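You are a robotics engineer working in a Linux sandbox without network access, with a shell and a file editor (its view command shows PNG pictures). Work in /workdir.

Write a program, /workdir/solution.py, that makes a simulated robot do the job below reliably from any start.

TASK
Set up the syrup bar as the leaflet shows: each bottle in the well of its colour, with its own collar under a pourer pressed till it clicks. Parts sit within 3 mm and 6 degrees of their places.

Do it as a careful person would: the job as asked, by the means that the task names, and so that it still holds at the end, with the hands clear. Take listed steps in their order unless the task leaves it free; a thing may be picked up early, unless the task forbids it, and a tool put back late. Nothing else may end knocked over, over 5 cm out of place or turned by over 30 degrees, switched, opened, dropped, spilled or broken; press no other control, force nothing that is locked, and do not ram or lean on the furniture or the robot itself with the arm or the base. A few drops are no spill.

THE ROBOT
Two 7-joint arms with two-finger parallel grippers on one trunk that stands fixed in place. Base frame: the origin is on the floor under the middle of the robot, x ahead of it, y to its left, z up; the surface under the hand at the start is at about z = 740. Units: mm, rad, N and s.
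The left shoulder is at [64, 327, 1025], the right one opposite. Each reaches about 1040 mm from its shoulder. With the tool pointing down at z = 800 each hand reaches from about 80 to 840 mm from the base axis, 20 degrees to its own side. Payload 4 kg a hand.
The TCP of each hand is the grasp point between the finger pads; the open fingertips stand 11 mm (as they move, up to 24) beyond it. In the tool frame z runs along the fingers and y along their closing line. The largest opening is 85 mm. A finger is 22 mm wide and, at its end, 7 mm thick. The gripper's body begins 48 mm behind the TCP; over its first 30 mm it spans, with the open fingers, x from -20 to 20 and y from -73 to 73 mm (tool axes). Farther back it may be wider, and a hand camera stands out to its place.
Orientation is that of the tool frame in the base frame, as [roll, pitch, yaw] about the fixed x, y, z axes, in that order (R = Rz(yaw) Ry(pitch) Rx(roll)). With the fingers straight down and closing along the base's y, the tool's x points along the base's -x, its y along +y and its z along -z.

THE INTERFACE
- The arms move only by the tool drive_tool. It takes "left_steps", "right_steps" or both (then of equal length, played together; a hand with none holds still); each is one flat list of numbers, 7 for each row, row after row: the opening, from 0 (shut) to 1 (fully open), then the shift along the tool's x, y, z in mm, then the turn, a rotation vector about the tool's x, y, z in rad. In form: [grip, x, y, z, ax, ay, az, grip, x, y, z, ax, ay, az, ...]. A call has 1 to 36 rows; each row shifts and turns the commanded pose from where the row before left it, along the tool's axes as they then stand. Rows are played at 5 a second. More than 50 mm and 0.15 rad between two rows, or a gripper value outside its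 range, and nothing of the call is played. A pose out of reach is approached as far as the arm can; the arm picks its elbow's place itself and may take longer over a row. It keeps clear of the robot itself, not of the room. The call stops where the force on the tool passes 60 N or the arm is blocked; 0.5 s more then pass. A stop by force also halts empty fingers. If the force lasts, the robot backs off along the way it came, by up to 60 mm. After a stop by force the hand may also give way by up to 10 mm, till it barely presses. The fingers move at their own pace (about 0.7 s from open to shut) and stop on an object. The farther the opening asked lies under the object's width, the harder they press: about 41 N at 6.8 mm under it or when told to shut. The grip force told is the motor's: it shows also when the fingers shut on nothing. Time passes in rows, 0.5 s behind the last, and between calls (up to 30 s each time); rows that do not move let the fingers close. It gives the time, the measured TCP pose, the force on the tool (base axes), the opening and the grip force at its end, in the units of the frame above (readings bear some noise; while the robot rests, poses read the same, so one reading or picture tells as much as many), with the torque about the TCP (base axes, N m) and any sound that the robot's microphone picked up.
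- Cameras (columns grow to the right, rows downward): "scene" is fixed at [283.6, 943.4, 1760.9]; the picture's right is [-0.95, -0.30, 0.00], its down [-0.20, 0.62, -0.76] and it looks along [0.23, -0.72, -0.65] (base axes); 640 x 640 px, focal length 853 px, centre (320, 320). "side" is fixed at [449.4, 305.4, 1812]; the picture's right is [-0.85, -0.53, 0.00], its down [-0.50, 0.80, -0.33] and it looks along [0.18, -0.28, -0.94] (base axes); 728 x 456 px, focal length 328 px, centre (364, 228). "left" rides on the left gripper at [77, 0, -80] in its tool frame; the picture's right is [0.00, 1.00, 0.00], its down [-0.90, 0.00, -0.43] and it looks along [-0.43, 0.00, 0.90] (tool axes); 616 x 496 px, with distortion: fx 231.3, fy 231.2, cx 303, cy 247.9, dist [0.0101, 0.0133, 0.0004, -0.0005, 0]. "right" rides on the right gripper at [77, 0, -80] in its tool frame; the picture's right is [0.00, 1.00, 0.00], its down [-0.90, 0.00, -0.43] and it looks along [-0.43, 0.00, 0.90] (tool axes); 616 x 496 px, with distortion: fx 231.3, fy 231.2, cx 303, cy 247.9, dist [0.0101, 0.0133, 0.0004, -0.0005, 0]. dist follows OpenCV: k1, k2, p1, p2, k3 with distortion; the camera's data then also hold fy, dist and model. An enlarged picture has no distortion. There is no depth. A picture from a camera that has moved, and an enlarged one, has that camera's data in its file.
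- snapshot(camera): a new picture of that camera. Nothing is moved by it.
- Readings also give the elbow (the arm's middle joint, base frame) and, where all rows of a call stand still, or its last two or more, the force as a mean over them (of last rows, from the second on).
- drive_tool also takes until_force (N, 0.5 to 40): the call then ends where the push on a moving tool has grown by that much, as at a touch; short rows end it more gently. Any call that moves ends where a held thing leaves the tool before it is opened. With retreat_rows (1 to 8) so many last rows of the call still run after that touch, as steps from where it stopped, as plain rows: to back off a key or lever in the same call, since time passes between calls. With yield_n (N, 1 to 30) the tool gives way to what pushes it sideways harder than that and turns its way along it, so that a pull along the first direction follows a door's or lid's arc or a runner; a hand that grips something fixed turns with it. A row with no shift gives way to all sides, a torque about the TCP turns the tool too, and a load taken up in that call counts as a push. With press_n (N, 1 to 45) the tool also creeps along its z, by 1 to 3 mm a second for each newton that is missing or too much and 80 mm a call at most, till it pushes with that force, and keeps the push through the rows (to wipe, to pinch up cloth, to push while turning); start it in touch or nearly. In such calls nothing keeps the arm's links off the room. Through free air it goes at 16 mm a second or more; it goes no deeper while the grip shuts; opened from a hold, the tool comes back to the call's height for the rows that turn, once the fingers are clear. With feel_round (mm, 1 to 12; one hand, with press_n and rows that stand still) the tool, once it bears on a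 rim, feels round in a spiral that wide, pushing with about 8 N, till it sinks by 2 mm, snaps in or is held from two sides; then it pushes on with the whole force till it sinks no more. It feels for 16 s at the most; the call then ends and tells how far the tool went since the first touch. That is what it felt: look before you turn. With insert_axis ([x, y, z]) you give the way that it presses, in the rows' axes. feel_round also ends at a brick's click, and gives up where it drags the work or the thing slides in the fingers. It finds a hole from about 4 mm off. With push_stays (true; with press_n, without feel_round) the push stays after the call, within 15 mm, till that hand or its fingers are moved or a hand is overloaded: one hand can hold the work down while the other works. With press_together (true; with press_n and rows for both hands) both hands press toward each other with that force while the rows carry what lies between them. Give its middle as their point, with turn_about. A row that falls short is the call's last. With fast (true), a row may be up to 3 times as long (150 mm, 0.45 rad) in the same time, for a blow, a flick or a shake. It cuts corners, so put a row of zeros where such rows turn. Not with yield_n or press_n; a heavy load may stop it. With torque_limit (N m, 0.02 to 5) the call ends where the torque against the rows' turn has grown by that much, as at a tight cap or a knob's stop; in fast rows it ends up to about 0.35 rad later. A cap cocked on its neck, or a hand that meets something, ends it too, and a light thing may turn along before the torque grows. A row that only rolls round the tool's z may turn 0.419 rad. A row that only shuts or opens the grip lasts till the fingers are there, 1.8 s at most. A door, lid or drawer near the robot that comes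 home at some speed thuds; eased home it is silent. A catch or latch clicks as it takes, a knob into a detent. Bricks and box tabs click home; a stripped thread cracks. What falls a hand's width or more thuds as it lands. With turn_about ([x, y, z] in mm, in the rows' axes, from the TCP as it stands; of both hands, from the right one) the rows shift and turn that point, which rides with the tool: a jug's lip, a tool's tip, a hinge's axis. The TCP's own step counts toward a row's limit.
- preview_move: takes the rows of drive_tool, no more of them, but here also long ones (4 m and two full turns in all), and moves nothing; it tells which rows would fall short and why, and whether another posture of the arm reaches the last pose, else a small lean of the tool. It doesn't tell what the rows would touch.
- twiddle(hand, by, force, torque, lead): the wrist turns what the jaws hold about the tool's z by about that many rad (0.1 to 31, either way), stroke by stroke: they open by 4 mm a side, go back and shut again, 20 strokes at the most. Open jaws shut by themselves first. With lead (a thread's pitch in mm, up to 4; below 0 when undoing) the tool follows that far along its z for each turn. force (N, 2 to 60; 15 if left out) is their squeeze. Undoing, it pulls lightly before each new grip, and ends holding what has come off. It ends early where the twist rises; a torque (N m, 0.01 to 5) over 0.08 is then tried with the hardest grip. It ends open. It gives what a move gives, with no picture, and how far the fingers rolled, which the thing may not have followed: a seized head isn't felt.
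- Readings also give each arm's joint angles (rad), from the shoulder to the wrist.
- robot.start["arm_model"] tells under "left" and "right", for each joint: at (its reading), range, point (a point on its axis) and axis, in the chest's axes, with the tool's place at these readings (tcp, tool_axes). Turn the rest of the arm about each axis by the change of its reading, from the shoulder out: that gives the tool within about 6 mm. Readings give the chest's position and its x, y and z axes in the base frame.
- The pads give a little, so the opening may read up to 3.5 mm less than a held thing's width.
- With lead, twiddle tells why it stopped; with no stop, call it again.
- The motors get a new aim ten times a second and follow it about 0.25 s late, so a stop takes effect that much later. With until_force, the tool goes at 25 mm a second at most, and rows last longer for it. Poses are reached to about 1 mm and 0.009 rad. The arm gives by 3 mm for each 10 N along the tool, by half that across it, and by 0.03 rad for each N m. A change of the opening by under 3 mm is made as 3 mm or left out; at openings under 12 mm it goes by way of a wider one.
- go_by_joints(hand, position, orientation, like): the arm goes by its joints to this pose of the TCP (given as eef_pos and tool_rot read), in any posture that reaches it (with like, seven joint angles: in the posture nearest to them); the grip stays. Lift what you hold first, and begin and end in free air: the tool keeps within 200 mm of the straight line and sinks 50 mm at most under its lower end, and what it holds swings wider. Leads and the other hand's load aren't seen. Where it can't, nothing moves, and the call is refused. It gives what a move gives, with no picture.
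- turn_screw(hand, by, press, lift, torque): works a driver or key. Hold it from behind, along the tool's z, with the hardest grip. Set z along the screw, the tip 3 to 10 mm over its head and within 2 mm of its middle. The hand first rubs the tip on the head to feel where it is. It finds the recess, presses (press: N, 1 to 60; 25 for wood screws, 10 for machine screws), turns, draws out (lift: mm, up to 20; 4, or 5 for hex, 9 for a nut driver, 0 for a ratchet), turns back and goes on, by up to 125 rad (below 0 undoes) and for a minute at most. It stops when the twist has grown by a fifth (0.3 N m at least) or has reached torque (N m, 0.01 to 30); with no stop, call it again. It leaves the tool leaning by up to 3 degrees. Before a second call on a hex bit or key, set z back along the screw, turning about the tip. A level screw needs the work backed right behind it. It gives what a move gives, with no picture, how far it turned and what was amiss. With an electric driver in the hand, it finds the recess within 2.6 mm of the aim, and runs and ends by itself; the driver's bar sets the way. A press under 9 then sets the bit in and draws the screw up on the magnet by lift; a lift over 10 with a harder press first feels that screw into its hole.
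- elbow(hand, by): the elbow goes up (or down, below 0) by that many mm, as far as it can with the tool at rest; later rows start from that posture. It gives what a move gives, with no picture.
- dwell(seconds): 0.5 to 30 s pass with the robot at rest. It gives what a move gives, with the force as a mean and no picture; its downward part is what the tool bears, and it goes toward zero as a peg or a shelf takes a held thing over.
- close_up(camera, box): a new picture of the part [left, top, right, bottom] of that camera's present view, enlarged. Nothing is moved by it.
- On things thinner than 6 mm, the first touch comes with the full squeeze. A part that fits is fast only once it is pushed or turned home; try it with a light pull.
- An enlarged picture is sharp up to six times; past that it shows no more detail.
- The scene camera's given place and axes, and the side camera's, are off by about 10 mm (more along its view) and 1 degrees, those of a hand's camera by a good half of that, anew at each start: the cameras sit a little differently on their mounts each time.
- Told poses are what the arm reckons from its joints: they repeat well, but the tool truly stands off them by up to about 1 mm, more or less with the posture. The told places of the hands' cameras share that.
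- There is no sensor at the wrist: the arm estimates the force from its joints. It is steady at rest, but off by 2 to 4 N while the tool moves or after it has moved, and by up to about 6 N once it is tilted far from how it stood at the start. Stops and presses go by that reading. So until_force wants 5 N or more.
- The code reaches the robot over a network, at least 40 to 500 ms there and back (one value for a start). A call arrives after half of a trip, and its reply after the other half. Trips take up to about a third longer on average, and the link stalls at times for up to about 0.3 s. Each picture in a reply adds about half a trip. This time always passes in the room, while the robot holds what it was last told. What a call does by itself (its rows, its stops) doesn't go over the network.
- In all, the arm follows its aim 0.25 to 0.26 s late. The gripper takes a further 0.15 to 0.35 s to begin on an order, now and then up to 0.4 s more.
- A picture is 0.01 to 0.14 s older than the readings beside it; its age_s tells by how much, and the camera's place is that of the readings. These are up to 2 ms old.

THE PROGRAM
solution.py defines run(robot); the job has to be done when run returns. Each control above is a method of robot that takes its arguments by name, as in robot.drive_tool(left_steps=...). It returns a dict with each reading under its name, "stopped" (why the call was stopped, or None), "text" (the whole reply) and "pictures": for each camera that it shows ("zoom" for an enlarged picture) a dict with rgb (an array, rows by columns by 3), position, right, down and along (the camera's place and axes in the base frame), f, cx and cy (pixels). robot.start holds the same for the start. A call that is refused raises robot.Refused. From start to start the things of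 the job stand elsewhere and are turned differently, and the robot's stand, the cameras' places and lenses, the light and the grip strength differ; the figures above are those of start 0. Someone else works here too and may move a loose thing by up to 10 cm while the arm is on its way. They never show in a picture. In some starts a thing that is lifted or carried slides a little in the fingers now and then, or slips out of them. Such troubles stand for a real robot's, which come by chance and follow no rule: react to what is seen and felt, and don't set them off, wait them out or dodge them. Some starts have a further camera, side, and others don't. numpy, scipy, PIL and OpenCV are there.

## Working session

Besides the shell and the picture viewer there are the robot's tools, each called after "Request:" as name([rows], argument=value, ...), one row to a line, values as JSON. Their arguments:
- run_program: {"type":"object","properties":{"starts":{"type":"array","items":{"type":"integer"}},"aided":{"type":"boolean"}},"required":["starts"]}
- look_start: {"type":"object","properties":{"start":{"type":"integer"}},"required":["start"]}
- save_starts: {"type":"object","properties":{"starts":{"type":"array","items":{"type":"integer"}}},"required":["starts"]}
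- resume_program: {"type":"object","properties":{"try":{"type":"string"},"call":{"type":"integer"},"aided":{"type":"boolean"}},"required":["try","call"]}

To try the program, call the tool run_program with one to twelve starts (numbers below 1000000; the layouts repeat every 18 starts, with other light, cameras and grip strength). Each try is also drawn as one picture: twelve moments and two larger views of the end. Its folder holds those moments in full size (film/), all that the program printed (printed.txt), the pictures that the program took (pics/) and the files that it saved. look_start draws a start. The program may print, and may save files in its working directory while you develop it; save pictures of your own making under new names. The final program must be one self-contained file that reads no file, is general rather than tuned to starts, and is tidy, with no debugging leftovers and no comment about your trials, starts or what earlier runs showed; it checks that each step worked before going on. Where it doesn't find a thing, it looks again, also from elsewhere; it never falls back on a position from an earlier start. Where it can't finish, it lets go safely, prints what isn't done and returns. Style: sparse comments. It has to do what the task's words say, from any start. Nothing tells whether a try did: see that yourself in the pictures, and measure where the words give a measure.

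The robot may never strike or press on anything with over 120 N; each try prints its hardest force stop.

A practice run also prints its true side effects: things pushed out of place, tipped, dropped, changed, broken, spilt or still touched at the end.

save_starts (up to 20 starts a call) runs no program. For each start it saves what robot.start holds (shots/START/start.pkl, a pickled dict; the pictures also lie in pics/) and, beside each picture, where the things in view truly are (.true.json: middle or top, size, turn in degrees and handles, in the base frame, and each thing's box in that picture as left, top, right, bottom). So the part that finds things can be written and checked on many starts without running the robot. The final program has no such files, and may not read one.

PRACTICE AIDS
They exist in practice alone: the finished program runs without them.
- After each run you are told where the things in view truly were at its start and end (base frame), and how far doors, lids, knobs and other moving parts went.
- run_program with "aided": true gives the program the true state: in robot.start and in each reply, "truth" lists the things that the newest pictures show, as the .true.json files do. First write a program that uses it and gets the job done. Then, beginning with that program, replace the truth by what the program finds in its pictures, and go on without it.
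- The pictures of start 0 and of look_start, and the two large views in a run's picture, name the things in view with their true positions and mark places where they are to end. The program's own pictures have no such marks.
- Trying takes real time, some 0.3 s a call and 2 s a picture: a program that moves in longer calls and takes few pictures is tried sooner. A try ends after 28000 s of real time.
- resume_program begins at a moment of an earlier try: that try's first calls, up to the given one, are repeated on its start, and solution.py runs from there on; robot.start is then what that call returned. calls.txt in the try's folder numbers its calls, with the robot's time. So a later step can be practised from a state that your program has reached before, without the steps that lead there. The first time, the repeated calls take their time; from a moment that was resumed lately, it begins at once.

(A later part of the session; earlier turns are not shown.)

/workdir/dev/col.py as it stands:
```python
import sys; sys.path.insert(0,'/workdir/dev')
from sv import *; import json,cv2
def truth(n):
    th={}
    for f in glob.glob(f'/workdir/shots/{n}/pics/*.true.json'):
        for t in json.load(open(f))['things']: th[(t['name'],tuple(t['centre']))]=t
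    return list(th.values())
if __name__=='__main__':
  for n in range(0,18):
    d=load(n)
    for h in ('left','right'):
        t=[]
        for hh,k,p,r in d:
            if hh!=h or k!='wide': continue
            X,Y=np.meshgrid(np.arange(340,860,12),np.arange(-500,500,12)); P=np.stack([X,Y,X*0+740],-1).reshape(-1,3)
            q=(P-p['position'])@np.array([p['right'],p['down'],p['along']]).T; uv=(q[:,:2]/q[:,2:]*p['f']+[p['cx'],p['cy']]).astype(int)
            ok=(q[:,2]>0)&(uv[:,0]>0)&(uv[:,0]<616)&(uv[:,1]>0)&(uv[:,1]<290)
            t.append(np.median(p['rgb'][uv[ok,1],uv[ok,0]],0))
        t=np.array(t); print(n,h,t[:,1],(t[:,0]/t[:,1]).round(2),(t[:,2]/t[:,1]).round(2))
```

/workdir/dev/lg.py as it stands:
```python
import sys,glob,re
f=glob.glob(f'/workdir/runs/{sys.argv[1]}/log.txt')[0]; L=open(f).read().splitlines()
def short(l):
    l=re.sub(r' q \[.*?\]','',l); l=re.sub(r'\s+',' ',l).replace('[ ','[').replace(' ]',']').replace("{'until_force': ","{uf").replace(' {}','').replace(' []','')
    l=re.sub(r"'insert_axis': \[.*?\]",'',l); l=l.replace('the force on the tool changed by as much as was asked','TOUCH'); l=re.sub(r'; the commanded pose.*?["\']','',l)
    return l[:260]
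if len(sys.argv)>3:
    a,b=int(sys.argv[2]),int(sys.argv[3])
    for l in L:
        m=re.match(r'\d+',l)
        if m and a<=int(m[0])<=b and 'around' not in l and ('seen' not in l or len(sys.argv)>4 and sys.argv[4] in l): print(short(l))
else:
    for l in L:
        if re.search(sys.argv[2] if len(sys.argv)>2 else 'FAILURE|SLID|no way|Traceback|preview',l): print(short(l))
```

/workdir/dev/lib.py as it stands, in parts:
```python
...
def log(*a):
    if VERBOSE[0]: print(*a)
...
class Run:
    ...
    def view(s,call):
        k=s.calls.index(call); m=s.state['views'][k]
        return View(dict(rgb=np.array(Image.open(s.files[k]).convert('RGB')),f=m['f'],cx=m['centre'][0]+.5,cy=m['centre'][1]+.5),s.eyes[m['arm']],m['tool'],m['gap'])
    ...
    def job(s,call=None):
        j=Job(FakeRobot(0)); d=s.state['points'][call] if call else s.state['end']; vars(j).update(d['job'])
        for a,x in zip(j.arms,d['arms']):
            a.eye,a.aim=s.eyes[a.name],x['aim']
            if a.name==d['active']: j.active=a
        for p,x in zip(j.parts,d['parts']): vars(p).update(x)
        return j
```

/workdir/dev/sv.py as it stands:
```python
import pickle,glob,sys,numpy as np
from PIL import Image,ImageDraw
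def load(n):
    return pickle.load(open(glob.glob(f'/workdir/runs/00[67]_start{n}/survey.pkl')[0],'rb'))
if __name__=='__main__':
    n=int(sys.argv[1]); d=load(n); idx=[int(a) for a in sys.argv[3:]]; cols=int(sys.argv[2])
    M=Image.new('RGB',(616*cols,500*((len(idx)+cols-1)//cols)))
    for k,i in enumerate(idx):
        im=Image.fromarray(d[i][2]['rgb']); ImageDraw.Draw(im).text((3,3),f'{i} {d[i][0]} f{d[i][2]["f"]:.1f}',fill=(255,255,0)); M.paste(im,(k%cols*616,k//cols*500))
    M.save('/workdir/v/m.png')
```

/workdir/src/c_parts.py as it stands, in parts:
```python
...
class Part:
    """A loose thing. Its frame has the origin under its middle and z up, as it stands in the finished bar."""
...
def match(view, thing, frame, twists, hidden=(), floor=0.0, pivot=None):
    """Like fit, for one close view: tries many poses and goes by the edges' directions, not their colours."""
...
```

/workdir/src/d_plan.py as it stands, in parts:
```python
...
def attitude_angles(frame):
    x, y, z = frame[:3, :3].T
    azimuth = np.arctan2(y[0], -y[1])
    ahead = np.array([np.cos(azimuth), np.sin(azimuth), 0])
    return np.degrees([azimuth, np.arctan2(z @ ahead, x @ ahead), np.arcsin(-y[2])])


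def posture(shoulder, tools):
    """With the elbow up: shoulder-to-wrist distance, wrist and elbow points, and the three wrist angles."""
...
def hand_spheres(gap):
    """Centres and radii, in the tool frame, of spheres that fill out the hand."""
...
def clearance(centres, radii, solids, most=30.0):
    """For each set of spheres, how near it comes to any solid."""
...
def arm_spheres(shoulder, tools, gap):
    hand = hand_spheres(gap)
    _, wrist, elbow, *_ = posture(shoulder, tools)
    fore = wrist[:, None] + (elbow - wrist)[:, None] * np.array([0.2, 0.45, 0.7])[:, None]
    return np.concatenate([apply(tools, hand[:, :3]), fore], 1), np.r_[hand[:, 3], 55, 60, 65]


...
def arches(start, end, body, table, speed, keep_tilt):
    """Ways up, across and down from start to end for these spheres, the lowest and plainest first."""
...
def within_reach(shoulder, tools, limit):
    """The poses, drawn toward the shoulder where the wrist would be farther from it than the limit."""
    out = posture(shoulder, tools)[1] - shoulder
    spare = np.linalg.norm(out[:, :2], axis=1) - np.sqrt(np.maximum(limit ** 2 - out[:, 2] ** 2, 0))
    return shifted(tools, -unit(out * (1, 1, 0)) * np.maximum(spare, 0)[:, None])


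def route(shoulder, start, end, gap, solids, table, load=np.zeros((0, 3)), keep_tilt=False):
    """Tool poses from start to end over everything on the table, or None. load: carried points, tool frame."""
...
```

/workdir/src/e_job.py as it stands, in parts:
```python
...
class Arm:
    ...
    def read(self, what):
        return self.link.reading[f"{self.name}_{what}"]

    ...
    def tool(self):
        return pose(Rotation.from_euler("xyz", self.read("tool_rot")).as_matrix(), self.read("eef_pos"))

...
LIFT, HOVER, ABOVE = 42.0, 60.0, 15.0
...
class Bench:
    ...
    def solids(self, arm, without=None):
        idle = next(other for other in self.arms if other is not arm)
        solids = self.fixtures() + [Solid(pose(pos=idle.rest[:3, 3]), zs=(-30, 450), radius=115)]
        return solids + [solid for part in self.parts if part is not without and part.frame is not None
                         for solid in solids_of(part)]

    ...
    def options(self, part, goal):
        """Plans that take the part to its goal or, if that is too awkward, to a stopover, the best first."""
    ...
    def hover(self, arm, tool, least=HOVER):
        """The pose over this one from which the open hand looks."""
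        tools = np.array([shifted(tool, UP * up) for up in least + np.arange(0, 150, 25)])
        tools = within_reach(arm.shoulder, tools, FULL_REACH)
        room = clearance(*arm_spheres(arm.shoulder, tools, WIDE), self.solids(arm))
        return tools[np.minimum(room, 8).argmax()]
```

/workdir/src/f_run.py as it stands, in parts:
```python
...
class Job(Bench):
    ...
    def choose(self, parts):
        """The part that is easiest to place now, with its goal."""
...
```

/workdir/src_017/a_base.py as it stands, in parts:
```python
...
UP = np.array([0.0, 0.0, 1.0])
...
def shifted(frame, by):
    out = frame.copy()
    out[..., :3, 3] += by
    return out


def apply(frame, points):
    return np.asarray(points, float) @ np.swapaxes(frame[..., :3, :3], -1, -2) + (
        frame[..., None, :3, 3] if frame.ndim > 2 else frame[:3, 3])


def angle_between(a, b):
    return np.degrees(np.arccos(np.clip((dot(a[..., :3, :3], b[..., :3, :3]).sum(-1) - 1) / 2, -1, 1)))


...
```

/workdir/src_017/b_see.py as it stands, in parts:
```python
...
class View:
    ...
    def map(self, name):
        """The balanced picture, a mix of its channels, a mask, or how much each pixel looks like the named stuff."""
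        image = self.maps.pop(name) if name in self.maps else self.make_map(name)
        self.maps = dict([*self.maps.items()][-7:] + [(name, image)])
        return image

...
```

```bash
cd /workdir; cat src/c_parts.py; cat dev/lib.py; cat dev/wrap.py
```

```text
# Weights on red, green and blue that rise from the table (or from white) into each stuff.
CONTRAST = {"red": (0.75, -0.55, -0.3), "yellow": (0.42, 0.25, -0.87), "green": (-0.62, 0.77, -0.15),
            "purple": (0.05, -0.66, 0.76), "blue": (-0.6, 0.0, 0.79), "pink": (0.66, -0.75, 0.07),
            "wood": (0.7, -0.17, -0.7), "teal": (-0.8, 1.0, 0.0), "dark": (-0.15, -0.15, -0.1),
            "bright": (0.2, 0.2, 0.2)}
LYING = turn("y", 90)


def marks(stuff, weight, points):
    return [(stuff, weight / len(points), point) for point in np.asarray(points, float)]


def flat(xs, ys, z):
    return box(xs, ys, (z,))


class Rest:
    """A way for a thing to rest on the table, with the marks that it then shows around its origin."""

    def __init__(self, marks, rot=np.eye(3), height=0.0, yaws=(0,)):
        self.marks, self.frame, self.yaws = marks, pose(rot, (0, 0, height)), yaws


class Part:
    """A loose thing. Its frame has the origin under its middle and z up, as it stands in the finished bar."""

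    def __init__(self, kind, colour=None):
        self.kind, self.colour = kind, colour
        self.name = f"{colour} {kind}" if colour else kind
        self.small = kind in ("collar", "pourer")
        self.frame, self.circles, self.misses = None, [], 0
        self.placed = self.perched = self.sure = False
        around = range(0, 360, 10)
        if kind == "bottle":
            self.pieces = [(colour, lathe((23, 0), (24.8, 2), (24.8, 52))), ("plain", lathe((25, 51), (25, 85))),
                           (colour, lathe((24.8, 85), (24.8, 96), (24, 105), (22, 112), (19, 118), (16, 122))),
                           ("plain", lathe((11.8, 122), (11.8, 146), (10.9, 148)))]
            self.circles = [(colour, 8.9, 148.0), ("plain", 10.9, 148.0)]
            self.solids = [(25, 0, 122), (12, 122, 148)]
            self.rests = [
                Rest(marks(colour, 0.4, ring(10, 20, 4)) + marks(colour, 0.6, ring(16, 104, 8))
                     + marks(colour, -0.4, ring(42, 112, 8))),
                Rest(marks(colour, 1, flat((8, 20, 90, 102, 112), (-13, 0, 13), 28))
                     + marks(colour, -0.5, flat((10, 60, 110), (-40, 40), 24))
                     + marks(colour, -0.4, flat((-20, 136), (0,), 24)), LYING, 25, around)]
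        elif kind == "collar":
            self.pieces = [(colour, lathe((17.5, 0), (18, 0.6), (18, 11.4), (17.5, 12)))]
            self.circles = [(colour, 17.6, 12.0), (colour, -12.8, 12.0)]
            self.solids = [(18, 0, 12)]
            self.rests = [
                Rest(marks(colour, 1, ring(15.3, 8, 12)) + marks(colour, -0.8, ring(26, 8, 12))
                     + marks(colour, -0.2, ring(2, 8, 2))),
                Rest(marks(colour, 1, flat((3, 9), (-13, -5, 5, 13), 20))
                     + marks(colour, -0.9, flat((-10, 22), (-10, 0, 10), 20)), LYING, 18, range(0, 180, 10))]
        elif kind == "pourer":
            self.pieces = [("dark", lathe((15.2, 0), (15.7, 0.6), (15.7, 17.3), (12, 19.5))),
                           ("plain", lathe((4.2, 24), (2.8, 48)))]
            self.circles = [("plain", 2.8, 48.0), ("plain", 12.2, 0.0), ("plain", 15.2, 0.0)]
            self.solids = [(16, 0, 20), (5, 20, 48)]
            self.rests = [
                Rest(marks("dark", 0.75, flat((3, 9, 15), (-11, 0, 11), 16))
                     + marks("steel", 0.4, flat((29, 34, 39, 44), (0,), 16))
                     + marks("dark", -0.3, flat((-11, 30), (-11, 11), 16))
                     + marks("dark", -0.3, flat((3, 15), (-24, 24), 16))
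                     + marks("steel", -0.3, flat((34, 44), (-10, 10), 16)), LYING, 16, around),
                Rest(marks("dark", 0.75, ring(12, 12, 10)) + marks("steel", 0.3, box((0,), (0,), (32, 44)))
                     + marks("dark", -0.7, ring(24, 12, 10))),
                Rest([], turn("y", 112.8), 21.2, around)]
        elif kind == "cup":
            self.pieces = [("plain", lathe((25, 0), (25, 86))), (None, lathe((18, 86), (19, 120)))]
            self.circles = [("dark", 22.8, 86.0), ("plain", 25.0, 86.0)]
            self.solids = [(25, 0, 86), (20, 86, 120)]
            self.rests = [
                Rest(marks("straws", 0.7, ring(8, 108, 6)) + marks("dark", 0.7, ring(19, 86, 10))
                     + marks("dark", -0.3, ring(30, 86, 10)) + marks("straws", -0.5, ring(50, 108, 8))),
                Rest(marks("straws", 0.7, flat((98, 110), (-8, 8), 28))
                     + marks("steel", 0.4, flat((10, 40, 70), (-12, 12), 28))
                     + marks("steel", -0.4, flat((10, 40, 70), (-38, 38), 28))
                     + marks("straws", -0.3, flat((40, 160), (0,), 28)), LYING, 25, around)]
        elif kind == "post":
            self.pieces = [("wood", lathe((6, 0), (7, 1), (7, 190))), ("plain", lathe((4, 190), (4, 203), (2, 207.9)))]
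            self.circles = [("bright", 2.0, 208.0), ("plain", 7.0, 190.0)]
            self.solids = [(7, 0, 190), (4, 190, 208)]
            self.rests = [
                Rest([]),
                Rest(marks("wood", 0.9, flat(range(6, 190, 20), (0,), 8)) + marks("steel", 0.2, [(200, 0, 8)])
                     + marks("wood", -0.5, flat((20, 100, 180), (-16, 16), 8))
                     + marks("wood", -0.3, flat((-12, 206), (0,), 8)), LYING, 7, range(0, 360, 3))]
        elif kind == "sign":
            self.pieces = [("pink", box((-156, 156), (-4, 4), (0, 50)))] + [
                ("pink", box((132 * s, 156 * s), (-14, 14), (0, 16))) for s in (1, -1)]
            self.solids = []
            ends = (-148, -130, -110, 110, 130, 148)
            self.rests = [
                Rest(marks("pink", 1, box(ends, (0,), (12, 44))) + marks("pink", -0.5, flat(ends, (-20, 20), 52))
                     + marks("pink", -0.4, flat((-172, 172), (0,), 28)), yaws=range(0, 180, 2))]
        elif kind == "block":
            self.pieces = [("wood", box((-60, 60), (-25, 25), (0, BLOCK_TOP)))]
            self.rests = [
                Rest(marks("wood", 1, flat((-52, -12, 12, 52), (-18, 0, 18), BLOCK_TOP))
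                     + marks("wood", -0.6, flat((-50, 0, 50), (-42, 42), BLOCK_TOP))
                     + marks("wood", -0.4, flat((-76, 76), (-15, 15), BLOCK_TOP)), yaws=range(0, 180, 3))]

    @property
    def settled(self):
        """Whether it is at its place: done, or perched there and still to be put right."""
        return self.placed or self.perched

    @property
    def rest(self):
        return min(self.rests, key=lambda rest: 0 if self.frame is None else abs(rest.frame[2, 2] - self.frame[2, 2]))

    def lookalikes(self):
        """The frames that it may have for all that a distant look tells: a pourer reversed, or with its spout down."""
        if self.kind != "pourer" or self.frame[2, 2] > 0.7:
            return [self.frame]
        cap, yaw = apply(self.frame, (0, 0, 9)), np.degrees(np.arctan2(*self.frame[1::-1, 2]))
        floor = self.frame[2, 3] - self.rest.frame[2, 3]
        others = [pose(turn("z", yaw + flip)) @ rest.frame for flip in (0, 180) for rest in self.rests[::2]
                  if flip or rest is not self.rest]
        return [self.frame] + [shifted(frame, (*(cap - apply(frame, (0, 0, 9)))[:2], floor)) for frame in others]

    def hulls(self, frame=None):
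        return [apply(self.frame if frame is None else frame, points) for _, points in self.pieces]

    def middle(self, frame=None):
        return np.vstack(self.hulls(frame)).mean(0)

    def edges(self, view, frame):
        """Runs of edge points: each with its normals into the stuff, the stuff, and the pixels that hide it."""
        hulls = self.hulls(frame)
        far = [np.linalg.norm(hull.mean(0) - view.place) for hull in hulls]
        for k, ((stuff, _), world) in enumerate(zip(self.pieces, hulls)):
            if stuff is None:
                continue
            uv = view.project(world)
            order = cv2.convexHull(uv.astype(np.float32), returnPoints=False).ravel()
            order = np.r_[order, order[0]]
            sides = np.diff(uv[order], axis=0)
            length = np.r_[0, np.cumsum(np.linalg.norm(np.diff(world[order], axis=0), axis=1) + 1e-6)]
            at = np.linspace(0, length[-1], int(np.clip(length[-1] / 2, 24, 160)), endpoint=False) + 0.5
            points = np.stack([np.interp(at, length, world[order, d]) for d in range(3)], -1)
            normal = unit(sides[np.searchsorted(length, at) - 1])[:, ::-1] * [1, -1]
            normal *= np.sign(dot(uv.mean(0) - view.project(points), normal))[:, None]
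            nearer = [hull for j, hull in enumerate(hulls) if j != k and (far[j] < far[k] or self.kind == "sign")]
            yield points, normal, stuff, view.cover(nearer, 0.7)
        for stuff, radius, z in self.circles:
            if dot(view.place - apply(frame, [0, 0, z]), frame[:3, 2]) * (1 if z else -1) > 15:
                count = int(12 + 3 * abs(radius))
                points = apply(frame, ring(abs(radius), z, count))
                out = ring(np.sign(radius), 0, count) @ frame[:3, :3].T
                above = [hull for hull, (_, own) in zip(hulls, self.pieces) if own[:, 2].min() >= z > 0]
                yield points, view.across(points, np.cross(out, frame[:3, 2]), -out), stuff, view.cover(above, 0)


class Rack:
    @staticmethod
    def edges(view, frame):
        points, inward = rack_edges()
        points, inward = apply(frame, points), inward @ frame[:3, :3].T
        yield points, view.across(points, np.cross(inward, UP), inward), "teal", False


RACK_REST = Rest(marks("teal", 1, flat((-30, 34, 64), range(-216, 217, 72), RACK_TOP))
                 + marks("teal", -0.5, flat((-90, 100), range(-200, 201, 80), RACK_TOP))
                 + marks("teal", -0.5, flat((-30, 50), (-260, 260), RACK_TOP)), yaws=range(-30, 31, 2))
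LEAFLET_LEAN = pose(turn("y", 29))
LEAFLET_REST = Rest(
    marks("teal", 1, apply(LEAFLET_LEAN, box((0,), (-14, -26, -172, -184), (58, 68))))
    + marks("teal", 0.5, apply(LEAFLET_LEAN, box((0,), (-43, -71, -100, -128, -156), (36, 54))))
    + marks("teal", -0.5, apply(LEAFLET_LEAN, box((0,), (-20, -100, -180), (6, 86))))
    + marks("teal", -0.3, apply(LEAFLET_LEAN, box((0,), (8, -202), (30, 60))))
    + marks("steel", 0.3, apply(LEAFLET_LEAN, box((0,), (20, 185, -175), (95, 130)))), yaws=range(-24, 25, 3))


def search(views, rest, region, step, table, hidden=(), count=1):
    """The likeliest frames of a thing that rests so within the region, each with its score."""
    pad = int(max(np.linalg.norm(point[:2]) for _, _, point in rest.marks) / step) + 1
    nx, ny = int((region[1] - region[0]) / step) + 1, int((region[3] - region[2]) / step) + 1
    xs, ys = region[0] + step * np.arange(-pad, nx + pad), region[2] + step * np.arange(-pad, ny + pad)
    masks = [view.map("hand") | view.cover(hidden, 1.5) for view in views]
    weights = np.array([(view.f / np.linalg.norm(grid(xs, ys, table) - view.place, axis=-1)) ** 2 for view in views])
    layers = {}
    for stuff, z in {(stuff, round(point[2])) for stuff, _, point in rest.marks}:
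        seen = np.array([view.sample(np.where(mask, np.float32("nan"), view.map(stuff)), grid(xs, ys, table + z))
                         for view, mask in zip(views, masks)])
        total = (weights * np.isfinite(seen)).sum(0) + 0.01 * (len(views) - 1) + 1e-6
        layers[stuff, z] = (np.nansum(weights * seen, 0) / total).astype(np.float32)
    best, best_yaw = np.full((nx, ny), -9.0), np.zeros((nx, ny))
    for yaw in rest.yaws:
        score, rot = np.zeros((nx, ny), np.float32), turn("z", yaw)
        for stuff, weight, point in rest.marks:
            i, j = np.round((rot @ point)[:2] / step).astype(int) + pad
            score += weight * layers[stuff, round(point[2])][i:i + nx, j:j + ny]
        best_yaw[score > best] = yaw
        best = np.maximum(best, score)
    found = []
    for _ in range(count):
        i, j = np.unravel_index(cv2.blur(best, (3, 3)).argmax(), best.shape)
        found.append((pose(turn("z", best_yaw[i, j]), (xs[i + pad], ys[j + pad], table)) @ rest.frame, best[i, j]))
        cv2.circle(best, (int(j), int(i)), int(16 / step), -9.0, -1)
    return found


def outline(view, thing, frame, masked, floor=0.0):
    """Points on the edges that the thing shows in this view, with normals into the stuff and its name."""
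    shown = []
    for points, normal, stuff, covered in thing.edges(view, frame):
        free = (view.sample((~(covered | masked)).astype(np.float32), points) > 0.99) & (points[:, 2] > floor)
        if free.any():
            shown.append((points[free], normal[free], stuff))
    return shown


def fit(views, thing, frame, twists, reaches=(5, 3, 1.5, 1), hidden=(), floor=0.0):
    """Moves the frame along the twists till the thing's edges lie on the pictures' edges.

    Each twist is a shift and a turn about the frame's origin, as large as one may expect. Returns the
    frame and the share of the thing's outline that the pictures bear out, NaN if hardly any of it shows.
    """
    twists, held, share = np.asarray(twists, float), np.zeros(len(twists)), 0.0
    views = [view for view in views if view.faces(frame[:3, 3])]
    masks = [view.map("hand") | view.cover(hidden, 1.5) for view in views]
    for reach in reaches:
        blocks, total = [], 0
        for view, masked in zip(views, masks):
            for points, normal, stuff in outline(view, thing, frame, masked, floor):
                if stuff == "plain":
                    continue
                scale = view.scale(points)
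                offset, slope, _ = find_edges(view.map(CONTRAST[stuff]), view.project(points), normal,
                                              int(reach * np.median(scale) + 1.5))
                ok = slope > 0.005 / max(1, view.f / 600)
                g = view.gradient(points, normal)
                jac = np.c_[g, np.cross(points - frame[:3, 3], g)] @ twists.T
                blocks.append((jac[ok], offset[ok], np.maximum(reach / 4 * scale[ok], 0.5),
                               np.maximum(0.7 * scale[ok], 1.0)))
                total += len(points)
        if total < 12:
            return frame, np.nan
        jac, offset, sigma, near = (np.concatenate(column) for column in zip(*blocks))
        step, rest = solve(jac, offset, sigma, held, np.ones(len(twists)))
        held += step
        move = step @ twists
        frame = pose(cv2.Rodrigues(move[3:])[0] @ frame[:3, :3], frame[:3, 3] + move[:3])
        share = (abs(rest) < near).sum() / total
    return frame, share


def match(view, thing, frame, twists, hidden=(), floor=0.0, pivot=None):
    """Like fit, for one close view: tries many poses and goes by the edges' directions, not their colours."""
    runs = outline(view, thing, frame, view.map("hand") | view.cover(hidden, 1.5), floor)
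    if sum(len(run[0]) for run in runs) < 12:
        return frame, np.nan
    points, normal = (np.concatenate([run[k] for run in runs]) for k in (0, 1))
    facing = np.round(np.arctan2(normal[:, 1], normal[:, 0]) * 12 / np.pi).astype(int) % 12
    weight = 1 / np.sqrt(np.bincount(facing)[facing] + 4)
    scale, pivot = view.scale(points), frame[:3, 3] if pivot is None else pivot
    random, best = np.random.default_rng(0), np.zeros((1, len(twists)))
    for spread, blur in ((1.2, 1.2), (0.4, 0.7), (0.15, 0.5), (0.06, 0.5), (0.02, 0.5)):
        tried = np.vstack([best, np.repeat(best, 1500 // len(best), 0)])
        tried[len(best):] += random.normal(0, spread, tried[len(best):].shape)
        moves = tried @ twists
        motions = pose(Rotation.from_rotvec(moves[:, 3:]).as_matrix(), pivot + moves[:, :3]) @ pose(pos=-pivot)
        u, v = np.moveaxis(view.project(apply(motions, points)).round().clip(0, view.size - 1).astype(int), -1, 0)
        off = view.map("edges")[facing, v, u] / np.maximum(blur * scale, 1.5)
        share = np.exp(-0.5 * off ** 2) @ weight / weight.sum()
        order = np.argsort(0.01 * (tried ** 2).sum(1) - share)
        best = tried[order[:15]]
    return motions[order[0]] @ frame, share[order[0]]


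def table_twists(rest, spread=6.0):
    return np.diag([1, 1, 0, 0, 0, 1 / 40])[[0, 1, 5][:2 + (len(rest.yaws) > 1)]] * spread


def sightings(views, part, rest, region, table, hidden, count, step=3.0):
    """Frames that the part may have in this rest, each with how well the pictures bear it out, the best first."""
    found = []
    for frame, score in search(views, rest, region, step, table, hidden, count):
        if score > 0.15:
            reaches = (9, 5, 3, 1.5, 1) if part.kind in ("bottle", "block", "cup") else (5, 3, 1.5, 1)
            frame, share = fit(views, part, frame, table_twists(rest), reaches, hidden)
            found.append((np.sqrt(score * np.nan_to_num(share)), frame))
    found.sort(key=lambda sighting: -sighting[0])
    return [(quality, frame) for k, (quality, frame) in enumerate(found)
            if all(np.linalg.norm((frame - other)[:3, 3]) > 25 for _, other in found[:k])]
import sys,glob; sys.path.insert(0,'/workdir/dev')
for _f in sorted(glob.glob('/workdir/src/*.py')): exec(compile(open(_f).read(),_f,'exec'))
from sv import load
from col import truth
import pickle,time
from PIL import Image,ImageDraw
np.set_printoptions(suppress=True,linewidth=200,precision=2,legacy='1.25')
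def notes(r): return ""
def reading_pose(r,h): return pose(Rotation.from_euler('xyz',r[h+'_tool_rot']).as_matrix(),r[h+'_eef_pos'])
def survey(n):
    eyes={h:Eye() for h in('left','right')}
    return eyes,[View(p,eyes[h],reading_pose(r,h),r[h+'_finger_gap']) for h,k,p,r in load(n)]
def sheet(ims,cols,f='/workdir/v/m.png'):
    ims=[np.ascontiguousarray(i if i.ndim==3 else np.dstack([i]*3)).clip(0,255).astype(np.uint8) for i in ims]
    h=max(i.shape[0] for i in ims); w=max(i.shape[1] for i in ims); M=np.zeros((h*((len(ims)+cols-1)//cols),w*cols,3),np.uint8)
    for k,i in enumerate(ims): M[k//cols*h:k//cols*h+i.shape[0],k%cols*w:k%cols*w+i.shape[1]]=i
    Image.fromarray(M).save(f)
def calibrated(n):
    eyes,vs=survey(n); R,c=pickle.load(open('/workdir/dev/cal.pkl','rb'))[n]
    for h in eyes: eyes[h].mount,eyes[h].gain=c[h]
    return R,eyes,vs
import json
def runview(run,num,eye,gap=85):
    f=glob.glob(f'/workdir/runs/{run:03d}_*/pics/{num:03d}_*.png')[0]; d=json.load(open(f[:-4]+'.json')); d['rgb']=np.array(Image.open(f).convert('RGB'))
    ax=Rotation.from_matrix([d['right'],d['down'],d['along']]).as_matrix(); Rt=ax.T@CAMERA_AXES
    return View(d,eye,pose(Rt,np.array(d['position'])-Rt@CAMERA_AT),gap)
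def overlay(v,items,k=1,hand=True):
    im=cv2.resize((v.map('rgb')*170).clip(0,255).astype(np.uint8),None,fx=k,fy=k,interpolation=cv2.INTER_CUBIC)
    if hand:
        cs,_=cv2.findContours(v.map('hand').astype(np.uint8),cv2.RETR_LIST,cv2.CHAIN_APPROX_NONE); cv2.drawContours(im,[c*k for c in cs],-1,(255,128,0),1)
    for p,F in items:
        for pts,nn,st in outline(v,p,F,v.map('hand')):
            for u in (v.project(pts)+.5)*k-.5: cv2.circle(im,tuple(np.round(u*16).astype(int).tolist()),14,(0,255,255) if st!='steel' else (255,0,255),-1,cv2.LINE_AA,4)
    return im
VERBOSE=[0]
def log(*a):
    if VERBOSE[0]: print(*a)
def keep(v): pass
def count_call(r): pass
def note_fit(*a): pass
class FakeRobot:
    def __init__(s,n): s.start=pickle.load(open(f'/workdir/shots/{n}/start.pkl','rb'))
STATE={"calls":0}
def checkpoint(j): pass
class Run:
    def __init__(s,name):
        s.dir=sorted(glob.glob(f'/workdir/runs/{name}*'))[0]; s.state=pickle.load(open(s.dir+'/state.pkl','rb')); e=s.state['end']
        s.eyes={}
        for h,d in zip(('left','right'),e['arms']): s.eyes[h]=Eye(); s.eyes[h].mount,s.eyes[h].gain=d['mount'],d['gain']
        s.files=sorted(glob.glob(s.dir+'/pics/*_zoom.png'),key=lambda f:int(f.split('/')[-1].split('_')[0]))[-len(s.state['views']):]; s.rack=e['job']['rack']; s.calls=[v['call'] for v in s.state['views']]
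    def view(s,call):
        k=s.calls.index(call); m=s.state['views'][k]
        return View(dict(rgb=np.array(Image.open(s.files[k]).convert('RGB')),f=m['f'],cx=m['centre'][0]+.5,cy=m['centre'][1]+.5),s.eyes[m['arm']],m['tool'],m['gap'])
    def survey(s,k=0):
        return [v for v in (s.view(c) for c in s.calls[:16]) if v.f<250]
    def job(s,call=None):
        j=Job(FakeRobot(0)); d=s.state['points'][call] if call else s.state['end']; vars(j).update(d['job'])
        for a,x in zip(j.arms,d['arms']):
            a.eye,a.aim=s.eyes[a.name],x['aim']
            if a.name==d['active']: j.active=a
        for p,x in zip(j.parts,d['parts']): vars(p).update(x)
        return j
import pickle, glob, traceback, time, os
np.set_printoptions(suppress=True, linewidth=250, precision=1, legacy="1.25")
STATE = {"calls": 0, "views": [], "points": {}, "job": None, "fits": [], "truth": {}}
LOG = open("log.txt", "w")


def log(*a):
    print(STATE["calls"], *a, file=LOG, flush=True)


def count_call(reply):
    STATE["calls"] += 1
    if reply.get("truth") and "zoom" in reply.get("pictures", {}):
        STATE["truth"][STATE["calls"]] = reply["truth"]


def note_fit(what, part, frame, start, share, pivot=None):
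    STATE["fits"].append((STATE["calls"], part.kind, part.colour, frame, what, start, share, pivot))


def notes(r):
    return [l[:150] for l in r["text"].split("\n") if not l.startswith(("clock", "left_", "right_", "chest", "left joints", "right joints"))]


def keep(v):
    STATE["views"].append(dict(call=STATE["calls"], tool=v.tool, gap=v.gap, f=v.f, centre=v.centre,
                               arm=[a.name for a in STATE["job"].arms if a.eye is v.eye][0]))


def snapshot_of(job):
    return dict(clock=job.link.reading["clock"], clicks=job.link.clicks,
                job={k: v for k, v in vars(job).items() if k not in ("link", "arms", "parts", "active")},
                active=job.active and job.active.name,
                arms=[dict(mount=a.eye.mount, gain=a.eye.gain, opening=a.opening, aim=a.aim) for a in job.arms],
                parts=[{k: v for k, v in vars(p).items() if k not in ("pieces", "circles", "solids", "rests")} for p in job.parts])


def checkpoint(job):
    STATE["points"][STATE["calls"]] = pickle.loads(pickle.dumps(snapshot_of(job)))
    log("== checkpoint", job.link.reading["clock"])


_run, _init = run, Job.__init__


def _remember(self, robot):
    _init(self, robot)
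    STATE["job"] = self


Job.__init__ = _remember


def run(robot):
    t0 = time.time()
    try:
        if robot.start["clock"] > 0:
            tr, call = open("/workdir/dev/resume.txt").read().split()
            s = pickle.load(open(glob.glob(f"/workdir/runs/{tr}*/state.pkl")[0], "rb"))["points"][int(call)]
            robot.start["pictures"] = pickle.load(open("/workdir/shots/0/start.pkl", "rb"))["pictures"]
            job = Job(robot)
            STATE["calls"] = int(call)
            vars(job).update(s["job"])
            job.link.clicks = s["clicks"]
            for a, d in zip(job.arms, s["arms"]):
                a.eye.mount, a.eye.gain, a.opening, a.aim = d["mount"], d["gain"], d["opening"], d["aim"]
                if a.name == s["active"]:
                    job.active = a
            for p, d in zip(job.parts, s["parts"]):
                vars(p).update(d)
            job.work()
        else:
            _run(robot)
    except BaseException:
        log(traceback.format_exc())
        print(traceback.format_exc()[-300:])
    finally:
        job = STATE.pop("job")
        STATE["end"] = snapshot_of(job)
        pickle.dump(STATE, open("state.pkl", "wb"))
        print("calls", STATE["calls"], "clock", job.link.reading["clock"], "real", round(time.time() - t0), "surveys", job.surveys)
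```

```bash
cd /workdir/dev; ls ../runs | tr '\n' ' '; nproc; free -g | head -2; cat > t17.py <<'E'
from lib import *
import multiprocessing as mp, re
def one(name):
    r=Run(name); out=[]
    lines=open(r.dir+'/log.txt').read().split('\n')
    rem=[(int(l.split()[0]),l.split()[2:]) for l in lines if 'remaining' in l]
    for call,kind,colour,F,what,start,sh,pivot in r.state['fits']:
        if what!='hand' or kind=='sign': continue
        v=r.view(call); part=Part(kind,colour); x,y,z=v.tool[:3,:3].T; none=np.zeros(3)
        tw=np.block([[x,none],[z,none],[none,y],[y,none],[none,x],[none,z]])
        still,share=match(v,part,start,tw*np.c_[[0.4,0.4,0.003,0.3,0.003,0.003]],pivot=pivot)
        res=[]
        for d in (0,9,18):
            s,b=match(v,part,shifted(still,-UP*d),tw[:3]*np.c_[[3,3,0.06]],pivot=pivot)
            res.append((b,(apply(s,np.linalg.inv(start)[:3]@np.r_[pivot,1])-pivot),angle_between(s,start)))
        nxt=[t for c,t in rem if c>=call and c<call+10][:1]
        out.append((name,call,kind,share,res,nxt))
    return out
if __name__=='__main__':
    names=[d.split('/')[-1] for p in sys.argv[1:] for d in sorted(glob.glob(f'/workdir/runs/{p}_*'))]
    with mp.Pool(4) as P: R=sum(P.map(one,names),[])
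    pickle.dump(R,open('/tmp/t17.pkl','wb'))
    print(len(R))
    for name,call,kind,share,res,nxt in R:
        b=[np.nan_to_num(x[0]) for x in res]; k=int(np.argmax(b))
        if max(b)>share+0.08 and k>0 and b[k]>b[0]+0.02 and np.linalg.norm(res[k][1]-res[0][1])>2:
            print(name,call,kind,round(share,2),[(round(b,2),d.round(1).tolist(),round(a,1)) for b,d,a in res],nxt)
E
time python3 t17.py 016 017 021
```

```text
002_start3 003_start0 004_start0 005_start0 006_start0 006_start1 006_start2 006_start3 006_start4 006_start5 006_start6 006_start7 006_start8 007_start10 007_start11 007_start12 007_start13 007_start14 007_start15 007_start16 007_start17 007_start9 009_start0 010_start0 011_start0 012_start0 013_start0 014_start0 015_start1 015_start2 015_start3 015_start4 016_start1 016_start10 016_start11 016_start14 016_start17 016_start5 016_start6 016_start7 016_start8 016_start9 017_start18 017_start20 017_start21 017_start23 017_start28 017_start35 018_start35 019_start35 020_start35 021_start22 021_start30 021_start31 021_start33 021_start34 021_start53 2
               total        used        free      shared  buff/cache   available
Mem:               3           0           3           0           0           3multiprocessing.pool.RemoteTraceback: 
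"""
Traceback (most recent call last):
  File "/workdir/dev/t17.py", line 4, in one
    r=Run(name); out=[]
  File "/workdir/dev/lib.py", line 47, in __init__
    s.dir=sorted(glob.glob(f'/workdir/runs/{name}*'))[0]; s.state=pickle.load(open(s.dir+'/state.pkl','rb')); e=s.state['end']
                                                                              ~~~~^^^^^^^^^^^^^^^^^^^^^^^^^
FileNotFoundError: [Errno 2] No such file or directory: '/workdir/runs/016_start17/state.pkl'
"""

The above exception was the direct cause of the following exception:

Traceback (most recent call last):
  File "/workdir/dev/t17.py", line 21, in <module>
    with mp.Pool(4) as P: R=sum(P.map(one,names),[])
                                ~~~~~^^^^^^^^^^^
FileNotFoundError: [Errno 2] No such file or directory: '/workdir/runs/016_start17/state.pkl'

real	1m30.540s
user	2m39.205s
sys	0m6.530s
```

```bash
cd /workdir/dev; sed -i "s#for d in sorted(glob.glob(f'/workdir/runs/{p}_\*'))\]#for d in sorted(glob.glob(f'/workdir/runs/{p}_*')) if glob.glob(d+'/state.pkl')]#; s/Pool(4)/Pool(2)/" t17.py; export OMP_NUM_THREADS=1 OPENBLAS_NUM_THREADS=1; time python3 t17.py 016 017 021
```

```text
524
021_start34 804 post 0.69 [(0.8, [-1.5, -0.6, 2.6], 0.8), (0.89, [1.1, 0.5, -11.7], 0.4), (0.94, [-0.3, -0.1, -19.4], 0.1)] [['21.0', '20.9']]
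021_start34 806 post 0.75 [(0.77, [0.2, 0.1, 3.1], 0.1), (0.9, [2.4, 1.1, -14.6], 1.2), (0.94, [1.2, 0.6, -21.0], 0.7)] [['21.0', '20.9']]
021_start34 812 post 0.76 [(0.78, [-0.3, -0.4, -0.5], 0.6), (0.83, [2.6, 0.9, -14.0], 0.8), (0.91, [0.9, 0.1, -22.8], 0.2)] [['21.1', '21.1']]
021_start34 818 post 0.76 [(0.77, [-0.1, 0.1, -0.3], 0.2), (0.88, [2.3, 1.2, -14.0], 1.2), (0.9, [1.1, 0.6, -20.4], 0.7)] [['20.8', '20.7']]
021_start34 824 post 0.68 [(0.73, [-0.7, -0.6, -2.6], 1.3), (0.79, [2.2, 0.7, -14.6], 0.2), (0.87, [0.7, 0.1, -22.0], 0.3)] [['20.9', '20.8']]
021_start34 836 post 0.64 [(0.72, [-0.8, 0.1, -1.9], 1.3), (0.8, [1.9, 1.3, -14.6], 0.3), (0.88, [0.6, 0.7, -21.4], 0.3)] [['20.7', '20.7']]
021_start34 842 post 0.72 [(0.78, [-0.2, 0.0, -2.3], 0.6), (0.88, [2.3, 1.1, -13.7], 0.5), (0.9, [1.2, 0.6, -19.4], 0.2)] [['20.5', '20.4']]
021_start34 848 post 0.77 [(0.78, [-1.0, -0.4, -2.0], 0.5), (0.85, [1.6, 0.8, -14.3], 1.0), (0.9, [0.1, 0.1, -21.0], 0.6)] [['20.5', '20.5']]
021_start34 854 post 0.84 [(0.82, [-0.3, -0.3, 0.5], 0.3), (0.85, [1.7, 0.5, -14.5], 1.4), (0.92, [0.4, -0.0, -20.6], 1.1)] [['20.7', '20.7']]
021_start34 860 post 0.64 [(0.74, [0.5, 0.3, -3.9], 0.8), (0.86, [2.2, 1.0, -14.6], 0.1), (0.93, [1.0, 0.5, -20.3], 0.3)] [['16.7', '16.7']]
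021_start34 862 post 0.72 [(0.76, [-0.4, -0.2, -3.0], 0.5), (0.91, [0.8, 0.3, -14.7], 0.2), (0.95, [-0.2, -0.1, -18.1], 0.1)] [['16.7', '16.7']]
021_start34 868 post 0.74 [(0.76, [-0.7, -0.4, -1.9], 0.7), (0.89, [0.7, 0.2, -14.5], 0.4), (0.91, [-0.2, -0.2, -17.5], 0.4)] [['16.6', '16.5']]
021_start34 874 post 0.7 [(0.79, [2.5, 1.7, -5.0], 1.4), (0.84, [0.4, 0.8, -13.7], 0.6), (0.85, [-0.3, 0.4, -16.4], 0.7)] [['39.6', '39.6']]
021_start34 876 post 0.74 [(0.85, [2.0, 0.8, -6.7], 0.5), (0.9, [0.8, 0.3, -10.5], 0.2), (0.9, [-0.0, -0.0, -14.8], 0.4)] [['39.6', '39.6']]
real	1m24.593s
user	2m31.817s
sys	0m5.945s
```

```bash
cd /workdir/dev; cat > t18.py <<'E'
from lib import *
r=Run('021_start34'); j=r.job(565)
p=[p for p in j.kind('pourer',False)]
print([(q.frame[:3,3]) for q in p if q.frame is not None])
part,goal=j.choose([q for q in p if q.frame is not None])
n=0
for plan in j.options(part,goal):
    arm=plan.arm; h=j.hover(arm,plan.pick,max(HOVER,j.table+180-plan.pick[2,3]))
    w=route(arm.shoulder,arm.rest,h,85,j.solids(arm),j.table)
    if n<40 and (n<3 or w is not None or arm.name=='left'): print(n,arm.name,round(plan.cost,2),attitude_angles(plan.pick).round(),h[:3,3],np.round(posture(arm.shoulder,h)[0]),np.round(posture(arm.shoulder,h)[3:]),w is not None)
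    if n==0:
        body=hand_spheres(85)
        for a in arches(arm.rest,h,body,j.table,45,False):
            t=within_reach(arm.shoulder,a,712); span,_,_,tw,b,ro=posture(arm.shoulder,t)
            c=clearance(*arm_spheres(arm.shoulder,t,85),j.solids(arm))
            print('  ',span.min().round(),b.min().round(),b.max().round(),abs(ro).max().round(),abs(np.diff([ro,tw])).max().round(),c.min().round())
    n+=1
    if n>40: break
E
python3 t18.py
```

```text
[array([348.26, 372.14, 740.16])]
0 right 0.67 [60. 20. -0.] [346.47 369.03 920.16] 677.0 [-4. 60. 10.] False
   432.0 50.0 75.0 28.0 5.0 -7.0
   457.0 59.0 76.0 23.0 5.0 -7.0
   478.0 60.0 76.0 19.0 4.0 -7.0
   479.0 56.0 92.0 179.0 352.0 -7.0
   486.0 60.0 84.0 179.0 352.0 -7.0
   493.0 60.0 81.0 179.0 351.0 -7.0
   443.0 54.0 76.0 27.0 5.0 -17.0
   466.0 60.0 76.0 22.0 5.0 -17.0
   485.0 60.0 78.0 19.0 4.0 -17.0
   483.0 60.0 96.0 179.0 352.0 -18.0
   491.0 60.0 87.0 179.0 352.0 -18.0
   498.0 60.0 82.0 179.0 351.0 -18.0
   453.0 59.0 76.0 26.0 5.0 -45.0
   475.0 60.0 76.0 22.0 5.0 -45.0
   491.0 60.0 80.0 19.0 4.0 -45.0
   487.0 60.0 99.0 179.0 352.0 -45.0
   494.0 60.0 90.0 179.0 352.0 -45.0
   501.0 60.0 86.0 179.0 351.0 -45.0
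   464.0 60.0 81.0 26.0 5.0 -45.0
   483.0 60.0 81.0 22.0 5.0 -45.0
   498.0 60.0 86.0 19.0 4.0 -45.0
   492.0 60.0 103.0 179.0 352.0 -45.0
   499.0 60.0 94.0 179.0 352.0 -45.0
   505.0 60.0 92.0 179.0 351.0 -45.0
   475.0 60.0 86.0 25.0 5.0 -42.0
   492.0 60.0 89.0 22.0 5.0 -42.0
   504.0 60.0 95.0 19.0 4.0 -42.0
   496.0 60.0 108.0 179.0 351.0 -42.0
   502.0 60.0 99.0 179.0 351.0 -42.0
   508.0 60.0 100.0 179.0 351.0 -42.0
1 right 0.67 [60. 20. -0.] [346.47 369.03 920.16] 677.0 [-4. 60. 10.] False
2 right 0.68 [72. 20. -0.] [347.15 368.73 920.16] 676.0 [ 2. 59. -6.] False
9 right 1.0 [36. 28. -0.] [343.71 368.83 920.16] 658.0 [-21.  54.  49.] True
10 right 1.01 [36. 28. -0.] [343.71 368.83 920.16] 658.0 [-21.  54.  49.] True
11 right 1.08 [96. 28. -0.] [348.85 366.55 920.16] 652.0 [ 20.  51. -44.] True
13 right 1.09 [36. 28. -0.] [343.71 368.83 920.16] 658.0 [-21.  54.  49.] True
18 right 1.15 [96. 28. -0.] [348.85 366.55 920.16] 652.0 [ 20.  51. -44.] True
22 right 1.22 [96. 28. -0.] [348.85 366.55 920.16] 652.0 [ 20.  51. -44.] True
27 right 1.36 [24. 35. -0.] [340.96 368.89 920.16] 655.0 [-35.  56.  71.] True
28 right 1.37 [24. 35. -0.] [340.96 368.89 920.16] 655.0 [-35.  56.  71.] True
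29 right 1.38 [108.  35.  -0.] [350.73 364.54 920.16] 647.0 [ 35.  52. -69.] True
```

```bash
cd /workdir/dev; python3 lg.py 017_start21 424 446 | grep -v "seen\|around" | cut -c1-260 | head -30; for r in ../runs/017_* ../runs/021_*; do echo $r $(grep -c "no way" $r/log.txt) $(grep -c "preview:" $r/log.txt); done
```

```text
426 left 27 at [594.5 -49.7 1000.1] [70.1 8.1 -0.1] err [-0.6 0. 0.1] F [1.4, 2.6, -0.7] gap 85.2
427 leaflet [812. -210. 740.] 1.1667840480804443
427 block [669.2 -531.7 740.] 0.8610760988103141
427 == checkpoint 686.8
427 plan pourer left 3.75 relay pick [506.2 -394. 773.7] [-177. -25. 24.] 25.5 place [484. -128.6 771.7] [-0. -25. -36.] 19.5
427 no way True
428 left 6 at [594.7 -49.8 1025.7] [70. 8. -0.2] err [-0.2 -0.1 -84.3] F [-0.2, 0.7, -0.2] gap 85.2 ['left hand out of reach, approached as far as the arm can: row 2 (row 2: joint 4, 6 at its end (1 is at the shoulder); short by 10.0 mm and 0.0 rad)']
429 left 6 at [536. -48.6 1104.4] [70.1 8. -0.4] err [16. 1.2 -25.6] F [0.9, 1.0, -0.7] gap 85.2 ['left hand out of reach, approached as far as the arm can: row 4 (row 4: joint 6 at its end (1 is at the shoulder); short by 12.0 mm and 0.0 rad)']
430 no way True
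431 left 2 at [399.7 490. 1130.3] [15.1 12. 0.2] err [0.2 0.1 0.] F [0.9, 0.4, 0.7] gap 85.2
432 plan pourer left 3.76 relay pick [506.2 -394. 773.7] [-177. -25. 24.] 25.5 place [484. -132.1 773.7] [-0. -25. -24.] 19.5
432 no way True
433 left 2 at [399.7 490. 1130.4] [15.1 12. 0.2] err [0. 0. 0.] F [0.8, 0.5, 0.7] gap 85.2
434 no way True
435 left 2 at [399.7 490. 1130.4] [15.1 12. 0.2] err [0. 0. 0.] F [0.8, 0.5, 0.7] gap 85.2
436 plan pourer left 3.79 relay pick [506.2 -394. 773.7] [-177. -25. 24.] 25.5 place [484. -136. 775.] [-0. -25. -12.] 19.5
436 no way True
437 left 2 at [399.7 490. 1130.4] [15.1 12. 0.2] err [0. 0. 0.] F [0.8, 0.5, 0.7] gap 85.2
438 no way True
439 left 2 at [399.7 490. 1130.4] [15.1 12. 0.2] err [0. 0. 0.] F [0.8, 0.4, 0.6] gap 85.2
440 plan pourer right 3.98 relay pick [511.1 -390.6 771.2] [-177. -12. 36.] 25.5 place [479. -143.9 774.4] [0. -12. 12.] 19.5
442 left 2 at [400.4 490.7 1129.3] [14.6 12.1 -0.2] err [0.4 0.7 -0.7] F [1.7, 0.7, 0.1] gap 85.2
444 right 33 at [510.5 -389.9 919.9] [-176.9 -12. 36.1] err [-0.6 0.7 -0.1] F [-1.6, -3.7, 0.4] gap 85.2
../runs/017_start18 0 0
../runs/017_start20 0 0
../runs/017_start21 6 0
../runs/017_start23 0 0
../runs/017_start28 0 0
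../runs/017_start35 6 0
../runs/021_start22 0 0
../runs/021_start30 0 0
../runs/021_start31 0 1
../runs/021_start33 0 0
../runs/021_start34 24 0
../runs/021_start53 0 0
```

```bash
cd /workdir/dev; python3 lg.py 021_start34 436 453 | grep -v "seen\|around" | cut -c1-260 | head -30; python3 lg.py 021_start34 500 519 | grep -v "seen\|around" | cut -c1-260 | head -30; grep -h "thud" ../runs/01[67]_*/log.txt ../runs/021_*/log.txt | cut -c1-50,100-400 | head -20; grep -c "slipped" ../runs/01[67]_*/log.txt ../runs/021_*/log.txt
```

```text
437 leaflet [884. -138. 740.2] 1.1105704307556152
437 block [722.6 -466.5 740.2] 0.7770596247534323
437 == checkpoint 796.9
437 plan pourer left 5.17 relay pick [596.3 -56.4 766.5] [-7. 18. -0.] 66.0 place [504. -12.7 764.3] [90. -42. -0.] 60.0
439 right 28 at [399.8 -489.5 1130.3] [-15. 12.1 0.] err [-0.2 0.5 0.3] F [1.5, 0.7, 0.6] gap 85.2
441 left 18 at [595.5 -56.4 919.5] [-7.4 18. 0.1] err [-0.8 0. -0.7] F [-0.2, 0.3, 0.8] gap 85.2
444 left 5 at [595.6 -56.2 826.2] [-7.4 18. 0.1] err [-0.7 0.2 -0.3] F [-0.8, -1.0, 1.8] gap 85.2
445 inspect pourer [-0.6 -0.1 0.] 0.9 0.59 colour 1 at [602.1 -33.1 756.2]
446 left 2 at [595.6 -56.3 826.7] [-7.4 18. 0.1] err [-0.5 0.1 0.2] F [-0.8, -1.1, 1.8] gap 66.5
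447 left 3 at [595.8 -56.4 803.] [-7.4 18. 0.1] err [-0.5 0. -0.5] F [0.2, -0.7, 1.7] gap 66.5
448 left 8 {uf8} at [596.8 -56.4 766.3] [-7.4 18. 0.1] err [0.5 0. -0.2] F [-0.8, 0.7, 1.8] gap 66.5
449 left 2 at [596.5 -56.3 766.6] [-7.4 18. 0.1] err [0.1 0.1 0.1] F [-0.7, 1.2, 1.7] gap 48.0
450 left 4 at [596.3 -56. 808.3] [-7.4 18. 0.1] err [-0. 0.4 -0.2] F [-1.4, 0.4, 1.3] gap 48.0
451 left 33 at [556.7 -37.9 940.1] [33.9 -7.7 -0.1] err [52.7 -25.3 160.9] F [-1.7, -1.5, -0.1] gap 25.5 ['heard: thud', 'stopped in row 15 (left hand): the held thing left the tool]
451 FAILURE the pourer slipped out
452 left 4 at [557.3 -37.7 982.6] [33.8 -7.6 -0.1] err [0.6 0.2 0.5] F [-0.9, 1.9, 0.5] gap 0.0
453 left 2 at [557.2 -37.8 982.3] [33.8 -7.7 -0.1] err [0.4 0.1 0.1] F [-0.9, 1.9, 0.5] gap 85.2
500 left 17 at [412.6 265.7 919.8] [-66.9 24.8 -12.] err [0.5 -0.7 -0.4] F [0.6, -0.7, 1.3] gap 85.2
503 left 5 at [412.3 266.1 832.6] [-67.1 25.1 -11.8] err [0.2 -0.3 0.3] F [0.8, -0.6, 0.1] gap 85.2
504 inspect pourer [-0.5 0.3 5.2] 22.8 0.93 colour 1 at [416.3 246.8 761.4]
504 plan pourer left 3.36 direct pick [410.4 271.2 768.4] [107. -48. 11.] 49.5 place [663.7 -17.5 903.3] [12. 65. -0.] 43.5
507 left 37 at [410.7 271.2 920.2] [106.8 -48.5 11.1] err [0.3 0. 0.] F [1.0, -0.7, 1.5] gap 85.2
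510 left 5 at [410. 271.2 828.5] [106.7 -48.5 11.1] err [-0.4 0. 0.1] F [-1.2, 1.6, 2.0] gap 85.2
511 inspect pourer [0.1 -0.5 0.] 0.0 0.85 colour 1 at [416.4 246.3 761.4]
512 left 2 at [410.1 271.1 828.8] [106.8 -48.5 11.] err [-0.2 -0.1 0.4] F [-1.2, 1.6, 2.0] gap 49.2
513 left 3 at [410.8 270.2 802.3] [106.7 -48.5 11.1] err [0.3 -0.5 -0.4] F [-1.0, 0.5, 0.9] gap 49.2
514 left 7 {uf8} at [410.6 271.3 768.1] [106.8 -48.5 11.1] err [0.1 0.6 -0.3] F [1.4, -0.2, 1.6] gap 49.2
515 left 2 at [410.6 271.2 768.5] [106.8 -48.4 11.1] err [0.1 0.4 0.2] F [1.4, -0.1, 1.6] gap 31.2
516 left 4 at [410.4 270.6 810.6] [106.8 -48.5 11.1] err [-0.1 -0.1 0.2] F [1.9, 0.8, 0.1] gap 31.2
517 left 36 at [429.7 248.9 984.8] [99.7 -39.8 10.3] err [-233.7 266.5 55.1] F [0.2, -0.2, 1.2] gap 20.5 ['heard: thud', 'stopped in row 9 (left hand): the held thing left the tool]
517 FAILURE the pourer slipped out
518 left 4 at [429.6 248.7 1026.9] [99.8 -40.1 10.2] err [-0.1 -0.2 0.1] F [-0.9, -0.3, 0.9] gap 0.0
519 left 2 at [429.6 248.7 1026.5] [99.8 -40.1 10.2] err [-0.1 -0.2 -0.3] F [-0.9, -0.2, 0.8] gap 85.2
283   left 26 {} at [510.2 -60.2 882.8] [ 0.1 -0. ] gap 0.0 q [ 41.  47.  -1.  66.   1.  67. -41.] ['heard: thud', 'stopped in row 22 (left hand): the held thing left the tool; the commanded pose is now the measured one']
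451   left 33 {} at [556.7 -37.9 940.1] [33.9 -7.71] gap 25.5 q [ 42.  51.  25.  50. -26.  87. -56.] ['heard: thud', 'stopped in row 15 (left hand): the held thing left the tool; the commanded pose is now the measured one']
517   left 36 {} at [429.7 248.9 984.8] [ 99.7 -39, 1.2] gap 20.5 q [ 19.  27.  52. 109. -52.  89. -50.] ['heard: thud', 'stopped in row 9 (left hand): the held thing left the tool; the commanded pose is now the measured one']
../runs/016_start1/log.txt:0
../runs/016_start10/log.txt:0
../runs/016_start11/log.txt:0
../runs/016_start14/log.txt:0
../runs/016_start17/log.txt:0
../runs/016_start5/log.txt:0
../runs/016_start6/log.txt:1
../runs/016_start7/log.txt:0
../runs/016_start8/log.txt:1
../runs/016_start9/log.txt:0
../runs/017_start18/log.txt:0
../runs/017_start20/log.txt:0
../runs/017_start21/log.txt:1
../runs/017_start23/log.txt:0
../runs/017_start28/log.txt:0
../runs/017_start35/log.txt:0
../runs/021_start22/log.txt:2
../runs/021_start30/log.txt:0
../runs/021_start31/log.txt:0
../runs/021_start33/log.txt:1
../runs/021_start34/log.txt:2
../runs/021_start53/log.txt:0
```

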